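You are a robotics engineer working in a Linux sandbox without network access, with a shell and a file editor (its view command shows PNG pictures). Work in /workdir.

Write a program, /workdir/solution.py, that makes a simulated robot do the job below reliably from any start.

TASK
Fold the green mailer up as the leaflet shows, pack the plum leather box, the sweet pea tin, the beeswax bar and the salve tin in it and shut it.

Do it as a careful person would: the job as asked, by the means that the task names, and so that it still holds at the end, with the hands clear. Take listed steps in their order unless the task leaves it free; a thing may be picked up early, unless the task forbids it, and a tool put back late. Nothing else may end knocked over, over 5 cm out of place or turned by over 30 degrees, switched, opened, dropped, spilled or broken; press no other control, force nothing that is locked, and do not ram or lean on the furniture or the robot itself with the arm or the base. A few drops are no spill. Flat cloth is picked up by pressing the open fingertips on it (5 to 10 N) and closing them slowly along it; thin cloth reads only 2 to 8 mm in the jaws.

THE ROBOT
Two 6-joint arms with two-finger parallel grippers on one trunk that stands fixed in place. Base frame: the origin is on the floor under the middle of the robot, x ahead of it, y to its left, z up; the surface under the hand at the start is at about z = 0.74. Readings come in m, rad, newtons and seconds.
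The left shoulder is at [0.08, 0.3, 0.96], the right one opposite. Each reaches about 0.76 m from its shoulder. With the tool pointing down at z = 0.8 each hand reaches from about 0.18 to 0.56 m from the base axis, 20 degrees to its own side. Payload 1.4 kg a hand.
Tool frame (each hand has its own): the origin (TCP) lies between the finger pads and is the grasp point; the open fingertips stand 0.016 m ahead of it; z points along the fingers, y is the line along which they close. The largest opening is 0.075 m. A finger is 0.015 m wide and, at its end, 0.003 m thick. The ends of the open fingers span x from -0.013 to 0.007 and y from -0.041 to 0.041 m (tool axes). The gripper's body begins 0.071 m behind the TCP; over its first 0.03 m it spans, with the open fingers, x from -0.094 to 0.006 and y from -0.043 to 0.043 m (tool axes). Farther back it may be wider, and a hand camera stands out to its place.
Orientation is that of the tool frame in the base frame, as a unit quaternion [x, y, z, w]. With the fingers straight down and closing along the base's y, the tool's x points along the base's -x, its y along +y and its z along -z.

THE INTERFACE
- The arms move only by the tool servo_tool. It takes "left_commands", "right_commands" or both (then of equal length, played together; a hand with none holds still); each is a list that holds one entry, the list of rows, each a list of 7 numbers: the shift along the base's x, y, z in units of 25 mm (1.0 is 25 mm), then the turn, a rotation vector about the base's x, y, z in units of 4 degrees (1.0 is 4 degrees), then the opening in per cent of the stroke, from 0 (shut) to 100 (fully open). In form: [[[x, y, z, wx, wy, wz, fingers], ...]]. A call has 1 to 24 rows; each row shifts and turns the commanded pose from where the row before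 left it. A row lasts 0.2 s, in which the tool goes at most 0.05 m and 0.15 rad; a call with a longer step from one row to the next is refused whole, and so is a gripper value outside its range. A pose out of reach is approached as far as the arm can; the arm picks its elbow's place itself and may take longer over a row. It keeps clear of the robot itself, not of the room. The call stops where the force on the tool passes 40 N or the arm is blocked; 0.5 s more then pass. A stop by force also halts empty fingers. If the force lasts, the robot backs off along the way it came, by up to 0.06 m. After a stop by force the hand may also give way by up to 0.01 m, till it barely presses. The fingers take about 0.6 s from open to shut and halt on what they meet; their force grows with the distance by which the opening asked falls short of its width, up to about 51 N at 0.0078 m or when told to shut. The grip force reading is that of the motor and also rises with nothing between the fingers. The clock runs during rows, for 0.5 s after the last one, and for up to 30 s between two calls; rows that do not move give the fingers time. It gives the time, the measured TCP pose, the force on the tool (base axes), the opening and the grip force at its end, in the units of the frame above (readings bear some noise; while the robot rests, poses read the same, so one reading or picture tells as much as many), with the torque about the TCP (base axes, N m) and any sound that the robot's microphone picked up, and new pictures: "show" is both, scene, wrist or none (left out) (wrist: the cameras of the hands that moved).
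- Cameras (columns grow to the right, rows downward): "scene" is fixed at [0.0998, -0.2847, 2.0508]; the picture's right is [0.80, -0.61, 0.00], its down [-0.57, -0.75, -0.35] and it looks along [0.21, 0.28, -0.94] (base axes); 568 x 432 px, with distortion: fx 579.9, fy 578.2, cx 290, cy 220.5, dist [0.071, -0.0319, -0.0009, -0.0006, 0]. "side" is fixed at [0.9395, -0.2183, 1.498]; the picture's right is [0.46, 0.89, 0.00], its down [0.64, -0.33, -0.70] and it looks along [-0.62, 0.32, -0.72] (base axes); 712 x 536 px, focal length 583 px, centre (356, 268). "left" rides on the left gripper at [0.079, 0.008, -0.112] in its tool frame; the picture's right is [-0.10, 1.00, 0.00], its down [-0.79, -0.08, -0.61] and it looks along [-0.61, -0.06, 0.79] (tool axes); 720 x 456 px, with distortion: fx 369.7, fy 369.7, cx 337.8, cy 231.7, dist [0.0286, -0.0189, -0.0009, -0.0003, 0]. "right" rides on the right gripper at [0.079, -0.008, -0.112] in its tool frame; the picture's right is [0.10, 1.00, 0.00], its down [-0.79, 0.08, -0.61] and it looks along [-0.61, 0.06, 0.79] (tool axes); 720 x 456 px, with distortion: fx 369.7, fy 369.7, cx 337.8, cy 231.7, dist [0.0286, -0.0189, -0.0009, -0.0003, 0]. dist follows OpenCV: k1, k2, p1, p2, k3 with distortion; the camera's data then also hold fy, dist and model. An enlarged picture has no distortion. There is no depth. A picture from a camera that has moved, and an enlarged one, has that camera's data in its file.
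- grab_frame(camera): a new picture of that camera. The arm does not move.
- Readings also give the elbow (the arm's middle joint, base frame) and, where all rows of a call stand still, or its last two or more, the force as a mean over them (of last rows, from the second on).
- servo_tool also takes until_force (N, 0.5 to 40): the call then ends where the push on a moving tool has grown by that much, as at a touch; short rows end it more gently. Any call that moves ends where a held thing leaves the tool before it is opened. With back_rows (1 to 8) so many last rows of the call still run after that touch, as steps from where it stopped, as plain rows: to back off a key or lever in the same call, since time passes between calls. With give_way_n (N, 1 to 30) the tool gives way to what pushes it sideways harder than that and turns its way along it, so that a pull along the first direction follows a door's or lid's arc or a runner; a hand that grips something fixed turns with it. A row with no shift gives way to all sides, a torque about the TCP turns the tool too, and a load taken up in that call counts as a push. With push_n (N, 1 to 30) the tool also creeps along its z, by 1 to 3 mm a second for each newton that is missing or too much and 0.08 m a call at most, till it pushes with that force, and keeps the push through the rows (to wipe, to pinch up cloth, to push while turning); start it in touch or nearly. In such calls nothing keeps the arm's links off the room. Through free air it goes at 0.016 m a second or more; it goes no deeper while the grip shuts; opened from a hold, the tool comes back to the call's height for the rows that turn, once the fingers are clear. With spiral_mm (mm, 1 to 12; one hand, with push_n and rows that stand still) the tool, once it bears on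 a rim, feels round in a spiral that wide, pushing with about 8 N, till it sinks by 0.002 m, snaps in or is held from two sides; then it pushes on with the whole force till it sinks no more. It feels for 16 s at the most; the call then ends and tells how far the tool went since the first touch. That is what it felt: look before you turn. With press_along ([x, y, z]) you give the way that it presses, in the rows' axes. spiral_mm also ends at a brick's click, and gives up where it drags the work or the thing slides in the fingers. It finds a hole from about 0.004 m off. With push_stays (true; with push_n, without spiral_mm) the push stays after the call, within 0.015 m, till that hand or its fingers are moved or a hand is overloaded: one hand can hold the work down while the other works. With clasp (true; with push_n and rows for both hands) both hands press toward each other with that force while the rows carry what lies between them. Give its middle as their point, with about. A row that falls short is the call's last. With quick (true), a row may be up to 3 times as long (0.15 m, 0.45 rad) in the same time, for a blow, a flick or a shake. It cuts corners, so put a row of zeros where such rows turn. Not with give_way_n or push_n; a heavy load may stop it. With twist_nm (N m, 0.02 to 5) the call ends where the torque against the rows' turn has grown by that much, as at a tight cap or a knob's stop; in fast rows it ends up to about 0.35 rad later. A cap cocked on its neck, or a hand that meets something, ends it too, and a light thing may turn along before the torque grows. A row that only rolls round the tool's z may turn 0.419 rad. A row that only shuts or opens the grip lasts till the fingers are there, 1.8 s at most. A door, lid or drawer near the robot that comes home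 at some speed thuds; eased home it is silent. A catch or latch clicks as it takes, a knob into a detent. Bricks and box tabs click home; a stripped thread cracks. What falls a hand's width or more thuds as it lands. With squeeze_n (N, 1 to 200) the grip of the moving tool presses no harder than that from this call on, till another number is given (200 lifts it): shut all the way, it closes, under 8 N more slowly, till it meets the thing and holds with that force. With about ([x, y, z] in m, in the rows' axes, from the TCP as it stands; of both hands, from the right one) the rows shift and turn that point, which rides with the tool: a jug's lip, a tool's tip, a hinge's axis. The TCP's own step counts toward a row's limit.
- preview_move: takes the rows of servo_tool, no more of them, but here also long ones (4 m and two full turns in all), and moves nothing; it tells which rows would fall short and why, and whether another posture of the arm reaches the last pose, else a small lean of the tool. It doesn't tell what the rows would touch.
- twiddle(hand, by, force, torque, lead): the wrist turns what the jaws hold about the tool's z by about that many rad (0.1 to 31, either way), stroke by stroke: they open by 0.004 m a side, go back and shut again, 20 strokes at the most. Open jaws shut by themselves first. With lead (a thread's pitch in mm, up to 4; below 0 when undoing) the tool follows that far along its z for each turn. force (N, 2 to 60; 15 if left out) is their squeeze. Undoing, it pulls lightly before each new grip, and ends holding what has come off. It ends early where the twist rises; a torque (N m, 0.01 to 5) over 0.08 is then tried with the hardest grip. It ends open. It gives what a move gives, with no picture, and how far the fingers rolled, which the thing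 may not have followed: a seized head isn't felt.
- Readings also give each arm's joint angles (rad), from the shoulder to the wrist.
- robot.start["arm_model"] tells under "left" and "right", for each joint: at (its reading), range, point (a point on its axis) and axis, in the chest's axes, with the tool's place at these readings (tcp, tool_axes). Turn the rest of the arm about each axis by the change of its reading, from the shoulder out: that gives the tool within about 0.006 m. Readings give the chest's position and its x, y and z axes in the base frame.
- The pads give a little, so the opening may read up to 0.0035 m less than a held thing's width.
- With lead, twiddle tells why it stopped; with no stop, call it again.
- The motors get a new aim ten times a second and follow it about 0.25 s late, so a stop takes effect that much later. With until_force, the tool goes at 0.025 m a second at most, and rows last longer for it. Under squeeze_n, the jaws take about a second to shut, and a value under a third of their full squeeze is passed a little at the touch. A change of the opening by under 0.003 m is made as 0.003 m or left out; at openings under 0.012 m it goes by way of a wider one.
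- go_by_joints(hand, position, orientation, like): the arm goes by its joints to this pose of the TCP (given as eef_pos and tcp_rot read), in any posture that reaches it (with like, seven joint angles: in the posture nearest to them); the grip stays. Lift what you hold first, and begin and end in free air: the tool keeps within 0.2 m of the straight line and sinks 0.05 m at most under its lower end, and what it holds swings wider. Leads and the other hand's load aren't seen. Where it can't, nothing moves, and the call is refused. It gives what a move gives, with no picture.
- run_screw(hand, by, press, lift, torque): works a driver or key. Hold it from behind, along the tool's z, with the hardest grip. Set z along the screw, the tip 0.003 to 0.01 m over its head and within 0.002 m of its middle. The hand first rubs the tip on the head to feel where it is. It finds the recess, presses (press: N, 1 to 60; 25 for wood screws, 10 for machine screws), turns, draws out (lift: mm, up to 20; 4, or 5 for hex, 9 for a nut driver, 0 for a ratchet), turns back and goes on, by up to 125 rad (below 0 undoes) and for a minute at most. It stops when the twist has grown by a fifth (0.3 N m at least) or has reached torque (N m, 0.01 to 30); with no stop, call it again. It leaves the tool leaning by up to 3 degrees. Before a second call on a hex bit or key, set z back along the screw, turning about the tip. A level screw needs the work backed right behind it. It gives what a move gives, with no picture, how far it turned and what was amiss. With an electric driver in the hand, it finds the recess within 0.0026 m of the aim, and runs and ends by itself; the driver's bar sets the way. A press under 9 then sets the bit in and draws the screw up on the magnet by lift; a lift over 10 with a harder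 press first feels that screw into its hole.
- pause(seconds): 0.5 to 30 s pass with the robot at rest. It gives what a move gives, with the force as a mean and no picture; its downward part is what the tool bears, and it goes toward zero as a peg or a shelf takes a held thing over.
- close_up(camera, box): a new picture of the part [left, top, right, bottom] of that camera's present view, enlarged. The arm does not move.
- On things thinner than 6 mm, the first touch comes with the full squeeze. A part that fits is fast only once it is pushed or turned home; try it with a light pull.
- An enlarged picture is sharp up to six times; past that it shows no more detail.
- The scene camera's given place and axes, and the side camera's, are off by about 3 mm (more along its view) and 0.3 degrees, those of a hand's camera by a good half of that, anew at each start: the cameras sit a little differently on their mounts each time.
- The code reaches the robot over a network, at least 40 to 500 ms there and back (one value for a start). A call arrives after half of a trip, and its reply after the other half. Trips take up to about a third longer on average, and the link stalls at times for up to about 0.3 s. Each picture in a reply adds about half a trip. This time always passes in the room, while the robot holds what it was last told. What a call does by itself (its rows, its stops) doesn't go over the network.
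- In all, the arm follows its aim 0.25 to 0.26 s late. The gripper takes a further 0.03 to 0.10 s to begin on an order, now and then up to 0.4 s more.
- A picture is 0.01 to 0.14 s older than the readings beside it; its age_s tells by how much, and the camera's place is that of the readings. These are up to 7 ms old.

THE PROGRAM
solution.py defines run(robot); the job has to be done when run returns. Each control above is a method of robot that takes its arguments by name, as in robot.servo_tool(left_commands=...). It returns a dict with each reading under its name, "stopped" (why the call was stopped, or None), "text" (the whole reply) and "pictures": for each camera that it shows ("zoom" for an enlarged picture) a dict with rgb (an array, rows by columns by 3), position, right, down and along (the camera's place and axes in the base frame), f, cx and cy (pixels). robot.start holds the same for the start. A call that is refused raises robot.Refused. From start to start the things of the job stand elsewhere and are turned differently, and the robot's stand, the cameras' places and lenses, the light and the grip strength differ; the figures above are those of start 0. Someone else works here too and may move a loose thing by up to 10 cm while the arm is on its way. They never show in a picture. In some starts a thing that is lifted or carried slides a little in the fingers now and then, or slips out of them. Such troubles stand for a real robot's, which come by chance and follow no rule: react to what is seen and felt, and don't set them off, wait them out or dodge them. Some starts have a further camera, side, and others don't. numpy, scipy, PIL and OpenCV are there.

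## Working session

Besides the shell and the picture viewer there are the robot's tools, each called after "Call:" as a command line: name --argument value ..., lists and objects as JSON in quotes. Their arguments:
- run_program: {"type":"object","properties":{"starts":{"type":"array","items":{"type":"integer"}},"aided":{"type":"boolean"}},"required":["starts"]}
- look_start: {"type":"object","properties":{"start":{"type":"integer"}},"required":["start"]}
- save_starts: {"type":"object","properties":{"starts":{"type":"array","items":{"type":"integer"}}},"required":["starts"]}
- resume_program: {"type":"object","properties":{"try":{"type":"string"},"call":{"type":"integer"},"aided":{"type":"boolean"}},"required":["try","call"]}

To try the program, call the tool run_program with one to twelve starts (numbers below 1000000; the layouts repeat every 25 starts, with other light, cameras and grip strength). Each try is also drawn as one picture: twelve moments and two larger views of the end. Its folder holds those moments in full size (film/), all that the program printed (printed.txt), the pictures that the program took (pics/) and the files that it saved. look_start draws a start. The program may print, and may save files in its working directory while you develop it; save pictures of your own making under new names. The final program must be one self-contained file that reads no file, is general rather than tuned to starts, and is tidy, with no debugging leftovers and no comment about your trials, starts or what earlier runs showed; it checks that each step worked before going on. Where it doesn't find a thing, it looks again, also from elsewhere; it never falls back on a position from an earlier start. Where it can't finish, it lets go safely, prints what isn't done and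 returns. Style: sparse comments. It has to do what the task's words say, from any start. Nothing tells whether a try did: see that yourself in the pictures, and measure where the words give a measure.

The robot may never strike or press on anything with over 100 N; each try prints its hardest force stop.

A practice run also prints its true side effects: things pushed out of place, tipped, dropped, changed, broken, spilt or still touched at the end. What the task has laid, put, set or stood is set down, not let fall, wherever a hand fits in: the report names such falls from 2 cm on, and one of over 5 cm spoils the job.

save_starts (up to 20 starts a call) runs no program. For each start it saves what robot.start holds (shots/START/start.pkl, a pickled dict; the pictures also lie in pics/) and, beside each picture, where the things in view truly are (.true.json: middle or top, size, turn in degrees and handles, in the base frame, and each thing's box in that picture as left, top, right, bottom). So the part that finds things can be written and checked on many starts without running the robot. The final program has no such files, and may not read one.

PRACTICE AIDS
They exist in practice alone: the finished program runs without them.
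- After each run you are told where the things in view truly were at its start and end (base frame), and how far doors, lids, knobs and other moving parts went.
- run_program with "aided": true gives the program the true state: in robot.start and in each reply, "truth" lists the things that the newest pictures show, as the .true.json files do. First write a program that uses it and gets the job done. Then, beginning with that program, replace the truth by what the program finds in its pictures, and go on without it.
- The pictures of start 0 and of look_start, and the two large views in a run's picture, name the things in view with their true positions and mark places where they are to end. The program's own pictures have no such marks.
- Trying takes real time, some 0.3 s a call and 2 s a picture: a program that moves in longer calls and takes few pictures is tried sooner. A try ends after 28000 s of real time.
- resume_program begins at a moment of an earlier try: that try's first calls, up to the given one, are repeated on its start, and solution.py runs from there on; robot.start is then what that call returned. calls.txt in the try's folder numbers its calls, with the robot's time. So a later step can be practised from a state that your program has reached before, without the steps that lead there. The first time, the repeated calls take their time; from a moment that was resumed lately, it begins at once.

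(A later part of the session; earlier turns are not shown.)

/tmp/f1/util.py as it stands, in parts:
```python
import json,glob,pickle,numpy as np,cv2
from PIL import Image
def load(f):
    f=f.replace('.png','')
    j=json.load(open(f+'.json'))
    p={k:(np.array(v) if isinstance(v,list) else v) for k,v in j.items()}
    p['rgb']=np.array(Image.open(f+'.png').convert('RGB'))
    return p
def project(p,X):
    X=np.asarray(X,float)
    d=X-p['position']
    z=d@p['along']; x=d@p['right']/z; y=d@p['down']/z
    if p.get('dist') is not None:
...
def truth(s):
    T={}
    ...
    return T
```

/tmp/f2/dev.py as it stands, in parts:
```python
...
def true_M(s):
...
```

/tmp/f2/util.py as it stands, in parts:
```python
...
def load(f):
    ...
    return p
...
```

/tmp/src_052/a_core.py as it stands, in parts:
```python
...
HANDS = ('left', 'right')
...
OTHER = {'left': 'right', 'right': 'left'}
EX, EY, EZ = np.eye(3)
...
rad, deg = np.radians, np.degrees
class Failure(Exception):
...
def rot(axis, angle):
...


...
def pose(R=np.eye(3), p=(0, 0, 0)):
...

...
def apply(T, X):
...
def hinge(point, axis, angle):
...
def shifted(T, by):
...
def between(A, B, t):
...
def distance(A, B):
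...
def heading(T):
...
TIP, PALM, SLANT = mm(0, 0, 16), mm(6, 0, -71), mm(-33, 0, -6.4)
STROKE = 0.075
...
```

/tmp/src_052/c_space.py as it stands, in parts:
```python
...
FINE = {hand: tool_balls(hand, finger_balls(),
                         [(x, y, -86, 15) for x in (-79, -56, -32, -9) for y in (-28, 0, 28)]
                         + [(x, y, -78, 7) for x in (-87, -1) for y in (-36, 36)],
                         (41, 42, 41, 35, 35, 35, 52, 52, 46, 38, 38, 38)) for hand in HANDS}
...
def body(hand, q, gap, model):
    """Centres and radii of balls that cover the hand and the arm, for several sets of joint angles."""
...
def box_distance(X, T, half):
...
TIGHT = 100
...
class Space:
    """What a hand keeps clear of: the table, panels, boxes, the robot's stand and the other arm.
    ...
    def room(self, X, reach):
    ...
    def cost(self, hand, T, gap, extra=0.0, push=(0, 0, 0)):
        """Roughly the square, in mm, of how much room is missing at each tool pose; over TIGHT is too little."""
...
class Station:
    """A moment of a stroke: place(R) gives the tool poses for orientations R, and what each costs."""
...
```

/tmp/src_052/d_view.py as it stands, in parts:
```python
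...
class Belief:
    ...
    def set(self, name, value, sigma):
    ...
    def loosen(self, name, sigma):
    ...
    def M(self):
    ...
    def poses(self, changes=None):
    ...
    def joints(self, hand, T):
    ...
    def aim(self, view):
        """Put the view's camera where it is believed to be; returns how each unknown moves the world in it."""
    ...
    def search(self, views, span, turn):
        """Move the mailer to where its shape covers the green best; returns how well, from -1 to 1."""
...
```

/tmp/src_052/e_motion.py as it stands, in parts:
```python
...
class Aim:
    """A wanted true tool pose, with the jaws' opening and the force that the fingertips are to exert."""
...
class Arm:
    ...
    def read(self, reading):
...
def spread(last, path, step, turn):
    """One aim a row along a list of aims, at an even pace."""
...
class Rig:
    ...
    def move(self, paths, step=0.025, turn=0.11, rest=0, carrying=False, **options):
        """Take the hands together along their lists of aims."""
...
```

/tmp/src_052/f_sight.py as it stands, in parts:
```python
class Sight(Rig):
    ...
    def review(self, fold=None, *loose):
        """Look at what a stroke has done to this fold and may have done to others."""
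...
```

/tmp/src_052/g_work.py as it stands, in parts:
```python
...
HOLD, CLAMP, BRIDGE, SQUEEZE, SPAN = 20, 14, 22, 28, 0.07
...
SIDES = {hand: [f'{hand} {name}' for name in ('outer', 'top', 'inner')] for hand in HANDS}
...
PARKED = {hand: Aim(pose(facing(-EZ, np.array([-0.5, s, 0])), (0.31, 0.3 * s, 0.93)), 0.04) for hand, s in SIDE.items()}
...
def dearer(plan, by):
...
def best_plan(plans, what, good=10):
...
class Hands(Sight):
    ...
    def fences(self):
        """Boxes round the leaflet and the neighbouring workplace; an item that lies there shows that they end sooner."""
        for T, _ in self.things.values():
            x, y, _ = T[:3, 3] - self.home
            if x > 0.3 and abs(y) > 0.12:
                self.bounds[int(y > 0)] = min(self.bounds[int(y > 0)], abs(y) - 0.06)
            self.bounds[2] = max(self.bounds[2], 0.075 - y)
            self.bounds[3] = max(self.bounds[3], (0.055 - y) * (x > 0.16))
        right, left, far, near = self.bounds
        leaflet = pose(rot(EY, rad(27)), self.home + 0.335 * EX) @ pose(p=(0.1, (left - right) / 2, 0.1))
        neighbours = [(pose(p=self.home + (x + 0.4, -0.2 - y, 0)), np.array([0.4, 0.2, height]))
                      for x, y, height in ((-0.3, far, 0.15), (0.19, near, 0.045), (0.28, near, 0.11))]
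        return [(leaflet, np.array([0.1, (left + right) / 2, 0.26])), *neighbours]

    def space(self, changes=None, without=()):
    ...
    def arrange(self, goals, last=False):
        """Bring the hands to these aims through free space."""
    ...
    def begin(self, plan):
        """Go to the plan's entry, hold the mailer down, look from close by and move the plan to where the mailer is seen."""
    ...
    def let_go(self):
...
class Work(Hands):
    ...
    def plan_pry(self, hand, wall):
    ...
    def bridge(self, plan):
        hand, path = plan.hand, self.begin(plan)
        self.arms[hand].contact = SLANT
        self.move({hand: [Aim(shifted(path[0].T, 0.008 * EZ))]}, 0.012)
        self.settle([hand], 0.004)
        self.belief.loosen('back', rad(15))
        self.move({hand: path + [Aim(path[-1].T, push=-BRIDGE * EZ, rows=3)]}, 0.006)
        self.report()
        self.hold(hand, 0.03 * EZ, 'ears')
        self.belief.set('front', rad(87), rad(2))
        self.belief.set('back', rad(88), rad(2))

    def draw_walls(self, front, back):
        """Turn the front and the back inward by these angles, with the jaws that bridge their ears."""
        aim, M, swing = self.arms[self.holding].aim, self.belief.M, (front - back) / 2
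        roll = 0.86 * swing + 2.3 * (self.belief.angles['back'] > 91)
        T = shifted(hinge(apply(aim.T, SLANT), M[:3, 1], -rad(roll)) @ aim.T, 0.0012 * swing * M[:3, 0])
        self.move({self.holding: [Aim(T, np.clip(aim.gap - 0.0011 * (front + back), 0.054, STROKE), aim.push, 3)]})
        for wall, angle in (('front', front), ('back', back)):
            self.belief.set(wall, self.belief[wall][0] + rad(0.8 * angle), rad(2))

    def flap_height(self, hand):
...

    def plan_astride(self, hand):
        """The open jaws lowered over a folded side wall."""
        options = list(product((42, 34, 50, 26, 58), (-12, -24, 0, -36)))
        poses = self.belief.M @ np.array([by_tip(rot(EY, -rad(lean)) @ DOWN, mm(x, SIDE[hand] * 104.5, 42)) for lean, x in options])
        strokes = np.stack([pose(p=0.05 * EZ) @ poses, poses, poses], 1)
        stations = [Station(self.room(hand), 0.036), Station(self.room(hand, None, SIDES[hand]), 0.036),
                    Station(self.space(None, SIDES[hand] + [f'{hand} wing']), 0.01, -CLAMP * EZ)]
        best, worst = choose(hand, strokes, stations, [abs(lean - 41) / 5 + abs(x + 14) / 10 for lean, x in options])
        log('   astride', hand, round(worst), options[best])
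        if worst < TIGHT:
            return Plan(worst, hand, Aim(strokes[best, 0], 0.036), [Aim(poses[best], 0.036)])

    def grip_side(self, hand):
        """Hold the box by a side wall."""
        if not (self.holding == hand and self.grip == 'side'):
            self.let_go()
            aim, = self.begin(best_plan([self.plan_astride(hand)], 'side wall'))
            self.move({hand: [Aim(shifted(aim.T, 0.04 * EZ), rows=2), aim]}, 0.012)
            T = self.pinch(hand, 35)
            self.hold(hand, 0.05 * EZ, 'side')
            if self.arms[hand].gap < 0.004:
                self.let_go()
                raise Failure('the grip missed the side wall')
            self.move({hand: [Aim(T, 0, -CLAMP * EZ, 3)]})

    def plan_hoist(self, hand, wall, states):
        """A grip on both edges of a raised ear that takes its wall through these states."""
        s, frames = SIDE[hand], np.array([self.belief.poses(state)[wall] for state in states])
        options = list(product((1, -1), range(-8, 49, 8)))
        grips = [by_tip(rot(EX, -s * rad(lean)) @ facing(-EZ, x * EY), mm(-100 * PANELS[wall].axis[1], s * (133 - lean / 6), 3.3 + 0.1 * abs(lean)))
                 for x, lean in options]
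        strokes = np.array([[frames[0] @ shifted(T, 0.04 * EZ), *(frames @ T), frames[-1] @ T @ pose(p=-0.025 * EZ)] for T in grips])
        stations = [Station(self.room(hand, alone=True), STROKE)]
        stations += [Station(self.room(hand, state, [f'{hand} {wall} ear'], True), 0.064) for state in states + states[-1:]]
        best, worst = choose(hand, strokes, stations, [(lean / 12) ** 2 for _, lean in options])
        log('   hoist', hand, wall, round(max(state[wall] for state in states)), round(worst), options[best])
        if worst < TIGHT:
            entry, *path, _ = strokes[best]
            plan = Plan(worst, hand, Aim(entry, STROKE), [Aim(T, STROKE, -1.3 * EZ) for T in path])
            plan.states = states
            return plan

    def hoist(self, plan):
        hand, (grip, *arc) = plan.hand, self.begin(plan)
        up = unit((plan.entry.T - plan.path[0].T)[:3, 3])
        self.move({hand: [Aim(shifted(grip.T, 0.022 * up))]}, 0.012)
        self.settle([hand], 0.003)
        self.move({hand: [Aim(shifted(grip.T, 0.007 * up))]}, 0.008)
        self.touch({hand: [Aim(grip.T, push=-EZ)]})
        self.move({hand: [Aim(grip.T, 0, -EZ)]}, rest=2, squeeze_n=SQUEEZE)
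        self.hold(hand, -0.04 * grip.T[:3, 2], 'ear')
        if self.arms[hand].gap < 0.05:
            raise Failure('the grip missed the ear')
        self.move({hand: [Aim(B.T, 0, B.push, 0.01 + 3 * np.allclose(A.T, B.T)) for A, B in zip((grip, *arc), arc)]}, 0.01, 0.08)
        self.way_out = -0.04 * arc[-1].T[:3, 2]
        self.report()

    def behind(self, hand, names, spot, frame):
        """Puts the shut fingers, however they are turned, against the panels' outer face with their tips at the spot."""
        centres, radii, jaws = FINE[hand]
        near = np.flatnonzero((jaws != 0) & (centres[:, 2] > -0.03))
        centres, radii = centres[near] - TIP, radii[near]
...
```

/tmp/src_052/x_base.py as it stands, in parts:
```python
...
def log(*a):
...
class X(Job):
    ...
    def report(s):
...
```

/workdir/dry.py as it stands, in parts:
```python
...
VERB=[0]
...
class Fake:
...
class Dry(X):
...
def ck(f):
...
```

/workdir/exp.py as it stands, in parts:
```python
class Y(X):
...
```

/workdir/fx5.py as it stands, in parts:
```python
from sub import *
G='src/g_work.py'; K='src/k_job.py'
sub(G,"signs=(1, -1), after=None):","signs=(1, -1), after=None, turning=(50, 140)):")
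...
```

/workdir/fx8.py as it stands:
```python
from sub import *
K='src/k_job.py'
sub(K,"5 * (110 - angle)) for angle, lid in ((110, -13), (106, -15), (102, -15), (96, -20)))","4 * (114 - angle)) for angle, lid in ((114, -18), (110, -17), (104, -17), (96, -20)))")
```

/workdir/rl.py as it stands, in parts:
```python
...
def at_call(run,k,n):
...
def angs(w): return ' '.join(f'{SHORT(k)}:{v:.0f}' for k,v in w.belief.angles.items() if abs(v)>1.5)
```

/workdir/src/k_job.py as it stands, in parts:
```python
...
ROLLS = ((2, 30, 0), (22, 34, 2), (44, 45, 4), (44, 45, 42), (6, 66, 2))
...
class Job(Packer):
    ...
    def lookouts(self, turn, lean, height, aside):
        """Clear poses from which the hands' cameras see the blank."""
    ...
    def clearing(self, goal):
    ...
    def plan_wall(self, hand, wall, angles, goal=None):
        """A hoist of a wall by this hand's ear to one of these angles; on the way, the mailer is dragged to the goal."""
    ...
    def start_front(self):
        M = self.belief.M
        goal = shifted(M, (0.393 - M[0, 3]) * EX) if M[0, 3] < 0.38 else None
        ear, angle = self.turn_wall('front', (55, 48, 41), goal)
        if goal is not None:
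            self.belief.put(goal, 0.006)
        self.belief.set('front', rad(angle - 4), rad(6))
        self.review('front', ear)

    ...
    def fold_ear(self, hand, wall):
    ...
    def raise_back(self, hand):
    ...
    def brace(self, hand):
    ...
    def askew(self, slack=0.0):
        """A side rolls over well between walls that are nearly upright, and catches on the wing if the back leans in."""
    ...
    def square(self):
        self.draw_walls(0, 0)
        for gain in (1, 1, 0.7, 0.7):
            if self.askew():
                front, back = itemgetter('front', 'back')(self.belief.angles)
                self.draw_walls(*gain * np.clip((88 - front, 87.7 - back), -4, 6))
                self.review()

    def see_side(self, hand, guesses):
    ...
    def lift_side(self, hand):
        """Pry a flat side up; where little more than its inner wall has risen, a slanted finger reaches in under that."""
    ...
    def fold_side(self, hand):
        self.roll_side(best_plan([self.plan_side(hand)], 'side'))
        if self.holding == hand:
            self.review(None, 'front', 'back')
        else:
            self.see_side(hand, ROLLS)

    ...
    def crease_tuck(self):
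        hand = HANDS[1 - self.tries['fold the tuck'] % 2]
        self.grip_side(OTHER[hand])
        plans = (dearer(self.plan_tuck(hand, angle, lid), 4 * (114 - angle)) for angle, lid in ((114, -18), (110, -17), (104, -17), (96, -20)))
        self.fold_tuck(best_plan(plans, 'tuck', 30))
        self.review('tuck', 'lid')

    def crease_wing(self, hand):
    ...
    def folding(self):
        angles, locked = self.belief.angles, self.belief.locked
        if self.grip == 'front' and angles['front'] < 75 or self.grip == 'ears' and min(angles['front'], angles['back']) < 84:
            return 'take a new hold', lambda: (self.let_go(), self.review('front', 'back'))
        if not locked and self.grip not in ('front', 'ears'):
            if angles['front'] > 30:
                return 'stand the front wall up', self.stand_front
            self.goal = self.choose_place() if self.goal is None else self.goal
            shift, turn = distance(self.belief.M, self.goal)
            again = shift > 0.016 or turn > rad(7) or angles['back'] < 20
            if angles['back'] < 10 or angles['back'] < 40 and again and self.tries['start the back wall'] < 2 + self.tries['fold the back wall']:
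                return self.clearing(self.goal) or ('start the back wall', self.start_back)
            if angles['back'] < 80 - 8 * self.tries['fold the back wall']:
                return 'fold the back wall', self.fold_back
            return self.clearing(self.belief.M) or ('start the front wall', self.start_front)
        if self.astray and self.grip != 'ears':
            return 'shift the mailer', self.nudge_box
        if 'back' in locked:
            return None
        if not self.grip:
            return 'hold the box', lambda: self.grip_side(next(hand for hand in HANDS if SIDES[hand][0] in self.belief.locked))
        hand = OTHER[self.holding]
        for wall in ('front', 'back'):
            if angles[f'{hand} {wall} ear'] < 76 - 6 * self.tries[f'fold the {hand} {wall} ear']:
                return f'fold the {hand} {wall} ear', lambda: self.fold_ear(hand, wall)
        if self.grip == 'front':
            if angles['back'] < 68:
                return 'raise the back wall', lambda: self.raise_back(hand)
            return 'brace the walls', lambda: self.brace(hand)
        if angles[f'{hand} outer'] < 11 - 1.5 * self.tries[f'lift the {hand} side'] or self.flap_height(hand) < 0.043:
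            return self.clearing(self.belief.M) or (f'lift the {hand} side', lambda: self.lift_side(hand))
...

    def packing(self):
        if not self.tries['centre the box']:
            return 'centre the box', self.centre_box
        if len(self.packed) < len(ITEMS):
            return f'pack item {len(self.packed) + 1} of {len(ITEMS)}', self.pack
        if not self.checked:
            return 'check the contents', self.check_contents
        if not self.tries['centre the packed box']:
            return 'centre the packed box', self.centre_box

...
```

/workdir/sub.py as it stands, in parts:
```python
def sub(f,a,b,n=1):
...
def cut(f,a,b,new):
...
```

```bash
cd /workdir; export OMP_NUM_THREADS=1; python3 - <<'E'
from sub import *
K='src/k_job.py'; G='src/g_work.py'
sub(K,"        self.draw_walls(0, 0)\n","")
sub(G,"""        self.move({hand: path + [Aim(path[-1].T, push=-BRIDGE * EZ, rows=3)]}, 0.006)
""","""        # The front springs outward harder than the back; the hand leans against that.
        presses = [Aim(path[-1].T, push=lean * self.belief.M[:3, 0] - BRIDGE * EZ, rows=3) for lean in (0, 1.5)]
        self.move({hand: path + presses}, 0.006)
""")
sub(G,"""        roll = 0.86 * swing + 2.3 * (self.belief.angles['back'] > 91)
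        T = shifted(hinge(apply(aim.T, SLANT), M[:3, 1], -rad(roll)) @ aim.T""","""        T = shifted(hinge(apply(aim.T, SLANT), M[:3, 1], -rad(0.86 * swing)) @ aim.T""")
# hoist check
sub(G,"""        self.way_out = -0.04 * arc[-1].T[:3, 2]
        self.report()
""","""        self.way_out = -0.04 * arc[-1].T[:3, 2]
        self.report()
        if self.arms[hand].gap < 0.05:
            for fold in (plan.wall, f'{hand} {plan.wall} ear'):
                self.belief.loosen(fold, rad(15))
            raise Failure('the ear has slipped out of the grip')
""")
sub(G,"""            plan.states = states
            return plan

    def hoist""","""            plan.wall, plan.states = wall, states
            return plan

    def hoist""")
sub(K,"""        if self.grip == 'front' and angles['front'] < 75 or self.grip == 'ears' and min(angles['front'], angles['back']) < 84:
""","""        if angles['front'] < {'ear': 30, 'front': 75, 'ears': 83}.get(self.grip, -90) or self.grip == 'ears' and angles['back'] < 82:
""")
sub(K,"""            if angles['front'] > 30:""","""            if angles['front'] >= 30:""")
cut(K,"        hand = OTHER[self.holding]\n        for wall in","    def packing(self)","""        return self.siding(OTHER[self.holding])

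    def siding(self, hand):
        angles, lifts = self.belief.angles, self.tries[f'lift the {hand} side']
        flat = angles[f'{hand} outer'] < 11 - 1.5 * lifts or self.flap_height(hand) < 0.043
        for wall in ('front', 'back'):
            # An ear that has sprung back overhangs the outer wall and keeps it from rising.
            folds = self.tries[f'fold the {hand} {wall} ear']
            least = 84 - 3.5 * folds + 4 * bool(lifts) if flat and self.grip != 'front' else 76 - 6 * folds
            if angles[f'{hand} {wall} ear'] < least:
                return f'fold the {hand} {wall} ear', lambda: self.fold_ear(hand, wall)
        if self.grip == 'front':
            if angles['back'] < 68:
                return 'raise the back wall', lambda: self.raise_back(hand)
            return 'brace the walls', lambda: self.brace(hand)
        if self.grip == 'ears' and self.askew(0.7 + self.tries['square the walls']):
            return 'square the walls', self.square
        if flat:
            return self.clearing(self.belief.M) or (f'lift the {hand} side', lambda: self.lift_side(hand))
        return f'fold the {hand} side', lambda: self.fold_side(hand)

""")
sub(K,"""            self.review(None, 'front', 'back')
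        else:
            self.see_side(hand, ROLLS)""","""            self.review(None, 'front', 'back', f'{OTHER[hand]} front ear', f'{OTHER[hand]} back ear')
        else:
            self.see_side(hand, ROLLS)""")
E
grep -n "def loosen" -A8 src/d_view.py; grep -n "def lock" -A8 src/d_view.py; grep -h 'hoist\|g[0-9]* *$' /dev/null; python3 - <<'E'
import re,glob
# gap after each hoist
for f in sorted(glob.glob('/workdir/runs/05[12]_*/log.txt')):
    L=open(f).read().split('\n'); step=''; out=[]
    for i,l in enumerate(L):
        if l.startswith('STEP'): step=l
        if 'start the' in step and l.startswith('   MID'):
            g=re.search(r' g(\d+)',L[i-1]); out.append(g[1] if g else '?')
    print(f.split('/')[-2],out,end='; ')
E
```

```text
183:    def loosen(self, name, sigma):
184-        at = self.at[name]
185-        self.P[at, at] += np.diag(np.broadcast_to(np.square(sigma), at.stop - at.start))
186-
187-    def put(self, M, sigma):
188-        self.set('place', (*M[:2, 3], heading(M)), (sigma, sigma, 6 * sigma))
189-
190-    def lock(self, names):
191-        for name in names:
190:    def lock(self, names):
191-        for name in names:
192-            self.set(name, rad(90), rad(0.5))
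193-            self.locked.add(name)
194-
195-    def doubt(self, name):
196-        return np.sqrt(np.diag(self.P)[self.at[name]])
197-
198-    @property
051_start302 ['50', '60', '50', '60']; 051_start303 ['50', '60', '51', '60']; 051_start306 ['50', '60', '51', '60']; 051_start307 ['50', '60', '60', '50', '60']; 051_start309 ['51', '60', '50', '60']; 051_start312 ['50', '50', '60', '50', '60']; 051_start314 ['51', '60', '50', '60']; 051_start316 ['50', '60', '50', '60']; 051_start318 ['51', '60', '50', '60']; 051_start319 ['50', '60', '51', '60']; 051_start321 ['50', '60', '50', '60']; 051_start324 ['50', '60', '51', '60']; 052_start300 ['50', '60', '50', '60']; 052_start305 ['50', '60', '50', '60']; 052_start308 ['50', '60', '50', '59']; 052_start309 ['51', '60', '50', '60']; 052_start311 ['50', '60', '50', '60']; 052_start312 ['50', '50', '60', '50', '0', '?']; 052_start313 ['50', '60', '51', '60']; 052_start317 ['50', '60', '51', '60']; 052_start321 ['50', '60', '49', '60']; 052_start322 ['50', '60', '50', '60']; 052_start323 ['49', '60', '50', '60']; 052_start324 ['51', '60', '50', '60']; 
```

```bash
cd /workdir; export OMP_NUM_THREADS=1; cat > v2.py <<'E'
from rl import *
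VERB[0]=1
w=ck('052_start312/ck_07.pkl'); print(w.goal[:3,3],deg(heading(w.goal)),w.belief['place'],angs(w))
M=w.belief.M
for goal in (w.goal, between(M,w.goal,.5), None):
  for h in HANDS:
    p=w.plan_wall(h,'front',(55,48,41),goal); print(h,p and p.cost)
for h in HANDS: p=w.plan_pry(h,'front'); print('pry',h,p and p.cost)
E
python3 v2.py; grep -h astride runs/052*/log.txt | sort | uniq -c | sort -rn | head -30
```

```text
[ 0.39 -0.09  0.74] -1.95 [ 0.325 -0.111  0.396] front:6 back:78 Lbe:-6 Louter:2 Ltop:-6 Linner:5 Rfe:20 Rbe:-2 Rtop:2 Rinner:-2
   hoist left front 55 1316 (1, -8)
   hoist left front 48 1316 (1, -8)
   hoist left front 41 1316 (1, -8)
left None
   hoist right front 55 480 (-1, 24)
   hoist right front 48 61 (1, 24)
   hoist right front 41 0 (1, 16)
right 28.0
   hoist left front 55 1316 (1, -8)
   hoist left front 48 1316 (1, -8)
   hoist left front 41 1316 (1, -8)
left None
   hoist right front 55 404 (-1, 24)
   hoist right front 48 404 (-1, 24)
   hoist right front 41 13 (1, 16)
right 41.311566650189796
   hoist left front 55 1316 (1, -8)
   hoist left front 48 1316 (1, -8)
   hoist left front 41 1316 (1, -8)
left None
   hoist right front 55 427 (-1, 32)
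   hoist right front 48 472 (1, 32)
   hoist right front 41 35 (1, 8)
right 62.5640537017654
   across left 264 44.4 (((0.088), 0), 1, (12, 12, 44.444444444444436))
pry left None
   across right 0 0.0 (((-0.088), 0), -1, (0, 0, 0.0))
   plan right 0 0 13.5 [-23.  67.  18.]
pry right 13.509273489062036
      4    astride right 0 (42, 0)
      1    astride right 3 (34, -12)
      1    astride right 1 (34, 0)
      1    astride right 1 (26, 0)
      1    astride right 0 (34, -12)
      1    astride left 5 (58, 0)
      1    astride left 4 (58, 0)
      1    astride left 3 (42, 0)
      1    astride left 26 (58, 0)
      1    astride left 2 (58, 0)
      1    astride left 18 (58, 0)
      1    astride left 12 (34, -24)
      1    astride left 1 (58, 0)
      1    astride left 1 (26, 0)
      1    astride left 0 (26, 0)
      1    astride left 0 (26, -12)
```

```bash
cd /workdir; export OMP_NUM_THREADS=1; cat > v3.py <<'E'
from rl import *
import re
for run,n in (('052_start321',425),('052_start321',427),('052_start322',None),('052_start309',None)):
    L=open(f'runs/{run}/log.txt').read()
    k=int(re.search(r'STEP (\d+) fold the tuck',L)[1])
    if n is None: n=int(re.search(r'MID (\d+).*tuck:1\d\d',L)[1])-1
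    w=at_call(run,k,n)
    B={h:body(h,a.links+w.belief[h+' joints'],a.gap,FINE) for h,a in w.arms.items()}
    (X,a),(Y,b)=B['left'],B['right']
    D=np.linalg.norm(X[0][:,None]-Y[0][None],axis=-1)-a[:,None]-b
    i,j=np.unravel_index(D.argmin(),D.shape); print(run,n,'arm-arm',(D.min()*1000).round(),i-len(a),j-len(b))
    for st in ({'tuck':110,'lid':-10},{'tuck':69,'lid':-6},{'tuck':69,'lid':0},{'tuck':90,'lid':0}):
        P=w.belief.poses(st); sp=Space(w.belief,{'tuck':P['tuck']},[],{}); r=sp.room(apply(w.belief.trunk,Y[0]),.1)-b
        print('   ',st,(r.min()*1000).round(),r.argmin()-len(b))
    print('   ',re.findall('astride.*',L))
E
python3 v3.py
```

```text
052_start321 425 arm-arm 118.0 -105 -12
    {'tuck': 110, 'lid': -10} 4.0 -34
    {'tuck': 69, 'lid': -6} -8.0 -12
    {'tuck': 69, 'lid': 0} -14.0 -12
    {'tuck': 90, 'lid': 0} 7.0 -12
    ['astride right 1 (26, 0)', 'astride left 3 (42, 0)']
052_start321 427 arm-arm 151.0 -106 -12
    {'tuck': 110, 'lid': -10} 4.0 -34
    {'tuck': 69, 'lid': -6} -8.0 -12
    {'tuck': 69, 'lid': 0} -14.0 -12
    {'tuck': 90, 'lid': 0} 7.0 -12
    ['astride right 1 (26, 0)', 'astride left 3 (42, 0)']
052_start322 387 arm-arm 124.0 -95 -23
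    {'tuck': 110, 'lid': -10} 26.0 -23
    {'tuck': 69, 'lid': -6} 38.0 -12
    {'tuck': 69, 'lid': 0} 24.0 -12
    {'tuck': 90, 'lid': 0} 17.0 -34
    ['astride right 0 (42, 0)', 'astride left 12 (34, -24)']
052_start309 361 arm-arm 139.0 -105 -12
    {'tuck': 110, 'lid': -10} 26.0 -23
    {'tuck': 69, 'lid': -6} 27.0 -12
    {'tuck': 69, 'lid': 0} 14.0 -12
    {'tuck': 90, 'lid': 0} 19.0 -34
    ['astride right 3 (34, -12)', 'astride left 2 (58, 0)']
```

```bash
cd /workdir; export OMP_NUM_THREADS=1; python3 - <<'E'
from sub import *
K='src/k_job.py'; G='src/g_work.py'
sub(G,'''    def plan_astride(self, hand):
        """The open jaws lowered over a folded side wall."""''','''    def plan_astride(self, hand, coming=()):
        """The open jaws lowered over a folded side wall, clear of these coming states of the mailer."""''')
sub(G,"""        stations = [Station(self.room(hand), 0.036), Station(self.room(hand, None, SIDES[hand]), 0.036),
                    Station(self.space(None, SIDES[hand] + [f'{hand} wing']), 0.01, -CLAMP * EZ)]
""","""        stations = [Station(self.room(hand), 0.036), Station(self.room(hand, None, SIDES[hand]), 0.036)]
        stations += [Station(self.space(state, SIDES[hand] + [f'{hand} wing']), 0.01, -CLAMP * EZ) for state in (None, *coming)]
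""")
sub(G,"strokes = np.stack([pose(p=0.05 * EZ) @ poses, poses, poses], 1)","strokes = np.stack([pose(p=0.05 * EZ) @ poses] + [poses] * (2 + len(coming)), 1)")
sub(G,'''    def grip_side(self, hand):
        """Hold the box by a side wall."""
        if not (self.holding == hand and self.grip == 'side'):
            self.let_go()
            aim, = self.begin(best_plan([self.plan_astride(hand)], 'side wall'))''','''    def grip_side(self, hand, coming=()):
        """Hold the box by a side wall."""
        if coming or not (self.holding == hand and self.grip == 'side'):
            self.let_go()
            aim, = self.begin(best_plan((self.plan_astride(hand, states) for states in (coming, ())), 'side wall', TIGHT))''')
sub(K,"""        self.grip_side(OTHER[hand])
        plans = (dearer(self.plan_tuck""","""        self.grip_side(OTHER[hand], ({'tuck': 68}, {'tuck': 90}))
        plans = (dearer(self.plan_tuck""")
sub(K,"""        goal = shifted(M, (0.393 - M[0, 3]) * EX) if M[0, 3] < 0.38 else None
""","""        goal = shifted(M, (0.393 - M[0, 3]) * EX) if M[0, 3] < 0.38 else None
        if self.astray or np.any(np.greater(distance(M, self.goal), (0.025, rad(8)))):
            goal, self.astray = self.goal, False
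""")
E
cat > v4.py <<'E'
from rl import *
import re
VERB[0]=1
for f in sorted(glob.glob('runs/052*/log.txt')):
    run=f.split('/')[1]; L=open(f).read(); m=re.search(r'STEP (\d+) fold the tuck',L)
    if not m: continue
    print(run, re.findall('(?:astride|tuck|wing) (?:left|right).*',L))
    w=ck(f'{run}/ck_{int(m[1]):02d}.pkl'); w.tries['fold the tuck']+=1; w.crease_tuck(); w.crease_wing('left')
E
python3 v4.py
```

```text
052_start308 ['astride left 1 (26, 0)', 'astride right 0 (42, 0)', 'tuck left 80 (65, 1, 34, 66)', 'tuck left 12 (65, 1, 34, 66)', 'wing left 0 (36, 0)', 'astride left 4 (58, 0)', 'wing right 0 (36, 0)']
   astride right 0 (42, 0)
   tuck left 74 (65, 1, 34, 66)
   tuck left 10 (65, 1, 34, 66)
   wing left 0 (36, 0)
052_start309 ['astride right 3 (34, -12)', 'tuck left 15 (60, 1, 24, 66)', 'wing left 0 (36, 0)', 'astride left 2 (58, 0)', 'wing right 0 (36, 0)']
   astride right 7 (42, 0)
   tuck left 14 (60, 1, 24, 66)
   wing left 0 (36, 0)
052_start311 ['astride right 0 (42, 0)', 'tuck left 58 (65, 1, 34, 66)', 'tuck left 11 (60, 1, 24, 66)', 'wing left 0 (36, 0)', 'astride left 18 (58, 0)', 'wing right 0 (36, 0)']
   astride right 0 (42, 0)
   tuck left 52 (65, 1, 34, 66)
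   tuck left 9 (60, 1, 24, 66)
   wing left 0 (36, 0)
052_start313 ['astride left 0 (26, 0)', 'astride right 0 (42, 0)', 'tuck left 6 (80, -1, 24, 45)', 'wing left 0 (36, 0)', 'astride left 1 (58, 0)', 'wing right 0 (36, 0)']
   astride right 0 (42, 0)
   tuck left 6 (80, -1, 24, 45)
   wing left 0 (36, 0)
052_start317 ['astride left 0 (26, -12)', 'astride right 1 (34, 0)', 'tuck left 71 (70, 1, 34, 66)', 'tuck left 20 (65, 1, 34, 66)', 'tuck left 0 (50, 1, 24, 66)', 'tuck left 0 (50, 1, 24, 66)', 'wing left 0 (36, 0)', 'astride left 26 (58, 0)', 'wing right 0 (36, 0)', 'wing right 0 (36, 0)', 'wing right 0 (36, 0)', 'wing right 0 (36, 0)', 'wing right 0 (36, 0)', 'wing right 0 (36, 0)']
   astride right 11 (42, 0)
   tuck left 71 (70, 1, 34, 66)
   tuck left 19 (65, 1, 34, 66)
   tuck left 0 (50, 1, 24, 66)
   tuck left 0 (50, 1, 24, 66)
   wing left 0 (36, 0)
052_start321 ['astride right 1 (26, 0)', 'tuck left 18 (65, 1, 34, 66)', 'wing left 0 (36, 0)', 'astride left 3 (42, 0)', 'wing right 0 (36, 0)']
   astride right 19 (42, 0)
   tuck left 18 (65, 1, 34, 66)
   wing left 0 (36, 0)
052_start322 ['astride right 0 (42, 0)', 'tuck left 4 (80, -1, 24, 45)', 'wing left 0 (36, 0)', 'astride left 12 (34, -24)', 'wing right 0 (36, 0)']
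   astride right 0 (42, 0)
   tuck left 4 (80, -1, 24, 45)
   wing left 0 (36, 0)
052_start323 ['astride right 0 (34, -12)', 'tuck left 86 (65, 1, 34, 66)', 'tuck left 16 (65, 1, 34, 66)', 'tuck left 0 (50, 1, 24, 66)', 'tuck left 0 (50, 1, 24, 66)', 'wing left 0 (36, 0)', 'astride left 5 (58, 0)', 'wing right 0 (36, 0)']
   astride right 1 (42, 0)
   tuck left 85 (65, 1, 34, 66)
   tuck left 16 (65, 1, 34, 66)
   tuck left 0 (50, 1, 24, 66)
   tuck left 0 (50, 1, 24, 66)
   wing left 0 (36, 0)
```

```bash
cd /workdir; export OMP_NUM_THREADS=1; python3 - <<'E'
from sub import *
G='src/g_work.py'
sub(G,"for x, y, height in ((-0.3, far, 0.15), (0.19, near, 0.045), (0.28, near, 0.11))]","for x, y, height in ((-0.3, far, 0.15), (-0.08, far + 0.02, 0.27), (0.19, near, 0.045), (0.28, near, 0.11))]")
E
cat > v5.py <<'E'
from rl import *
for st in eval(sys.argv[1]):
    w=Dry(Fake(st)); M=true_M(st); w.belief.set('place',(*M[:2,3],heading(M)),.001); w.home=M[:3,3]
    leaf=[t for f in glob.glob(f'shots/{st}/pics/*.true.json') for t in json.load(open(f))['things'] if t['name']=='leaflet' and t['centre'][1]<-.4]
    box=[(pose(rot(EZ,rad(t['yaw'])),t['centre']),np.array(t['size'])/2) for t in leaf][:1]
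    for a in w.arms.values(): a.aim=Aim(a.T,STROKE)
    print(st,'start cost',[round(w.space().cost(h,a.T[None],STROKE)[0]) for h,a in w.arms.items()],end=' ')
    real=w.move
    def move(paths,*a,**k):
        if box and 'right' in paths:
            at=spread(w.arms['right'].aim,paths['right'],.045,.135)[1]
            X,r=body('right',w.belief.joints('right',np.array([at(t).T for t in np.linspace(0,1,60)])),STROKE,FINE)
            print('room',((box_distance(X,*box[0])-r).min()*1000).round(),end=' ')
        real(paths,*a,**k)
    w.move=move
    try:
        if hasattr(w,'rise'): w.rise()
        for lookout in ((100, (10, 10), 0.1, 0.06), (30, (0, -14), 0.13, 0.08), (85, (-12, 0), 0.08, 0.03)):
            w.arrange(w.lookouts(*lookout))
        w.arrange(PARKED); print('ok',round(w.t))
    except Exception as e: print('FAIL',repr(e))
E
python3 v5.py "[7,17,13,0,23,11,10]"
```

```text
7 start cost [3, 516] room 21.0 room 142.0 room 273.0 room 256.0 room 141.0 ok 19
17 start cost [0, 1378] room -2.0 room 198.0 room 133.0 room 59.0 ok 16
13 start cost [0, 0] ok 12
0 start cost [0, 0] ok 16
23 start cost [5, 0] ok 16
11 start cost [37, 0] ok 16
10 start cost [0, 0] ok 12
```

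```bash
cd /workdir; export OMP_NUM_THREADS=1; sed -i "s/print('room',((box_distance(X,\*box\[0\])-r).min()\*1000).round(),end=' ')/print('room',((box_distance(X,*box[0])-r).min(1)*1000).round()[:24:2],end=' ')/" v5.py; python3 v5.py "[7,17]"; (python3 dry.py "[17,0,23,11]" 0 0.001 > dry_a.txt 2>&1 &) ; python3 dry.py "[6,3,7,12]" 0 0.001; cat dry_a.txt
```

```text
7 start cost [3, 516] room [334.  21.  23.  25.  26.  27.  27.  27.  27.  27.  27.  28.] room [312. 144. 148. 152. 156. 161. 166. 171. 177. 183. 189. 195.] room [342. 277. 276. 275. 274. 273. 273. 273. 273. 273. 273. 274.] room [287. 280. 280. 280. 280. 279. 279. 279. 279. 279. 279. 279.] room [243. 251. 246. 242. 237. 233. 228. 223. 219. 214. 210. 206.] ok 19
17 start cost [0, 1378] room [292.   3.  11.  19.  27.  30.  28.  29.  29.  27.  26.  25.] room [366. 202. 201. 200. 199. 199. 198. 198. 198. 198. 199. 199.] room [133. 248. 250. 249. 244. 239. 234. 230. 226. 221. 217. 213.] room [316. 182. 182. 182. 182. 181. 168. 151. 135. 119. 103.  92.] ok 16
6 None t=555 cpu=44 ['lift the right side']
3 None t=580 cpu=41 ['lift the right side', 'pack item 4 of 4']
7 None t=585 cpu=44 ['move the plum leather box aside', 'lift the right side', 'pack item 4 of 4']
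12 None t=568 cpu=42 ['lift the right side', 'pack item 4 of 4']
17 None t=594 cpu=42 ['lift the right side', 'pack item 4 of 4']
0 None t=602 cpu=54 ['lift the right side', 'pack item 3 of 4', 'pack item 4 of 4']
23 None t=606 cpu=48 ['move the beeswax bar aside', 'lift the right side', 'pack item 4 of 4']
```

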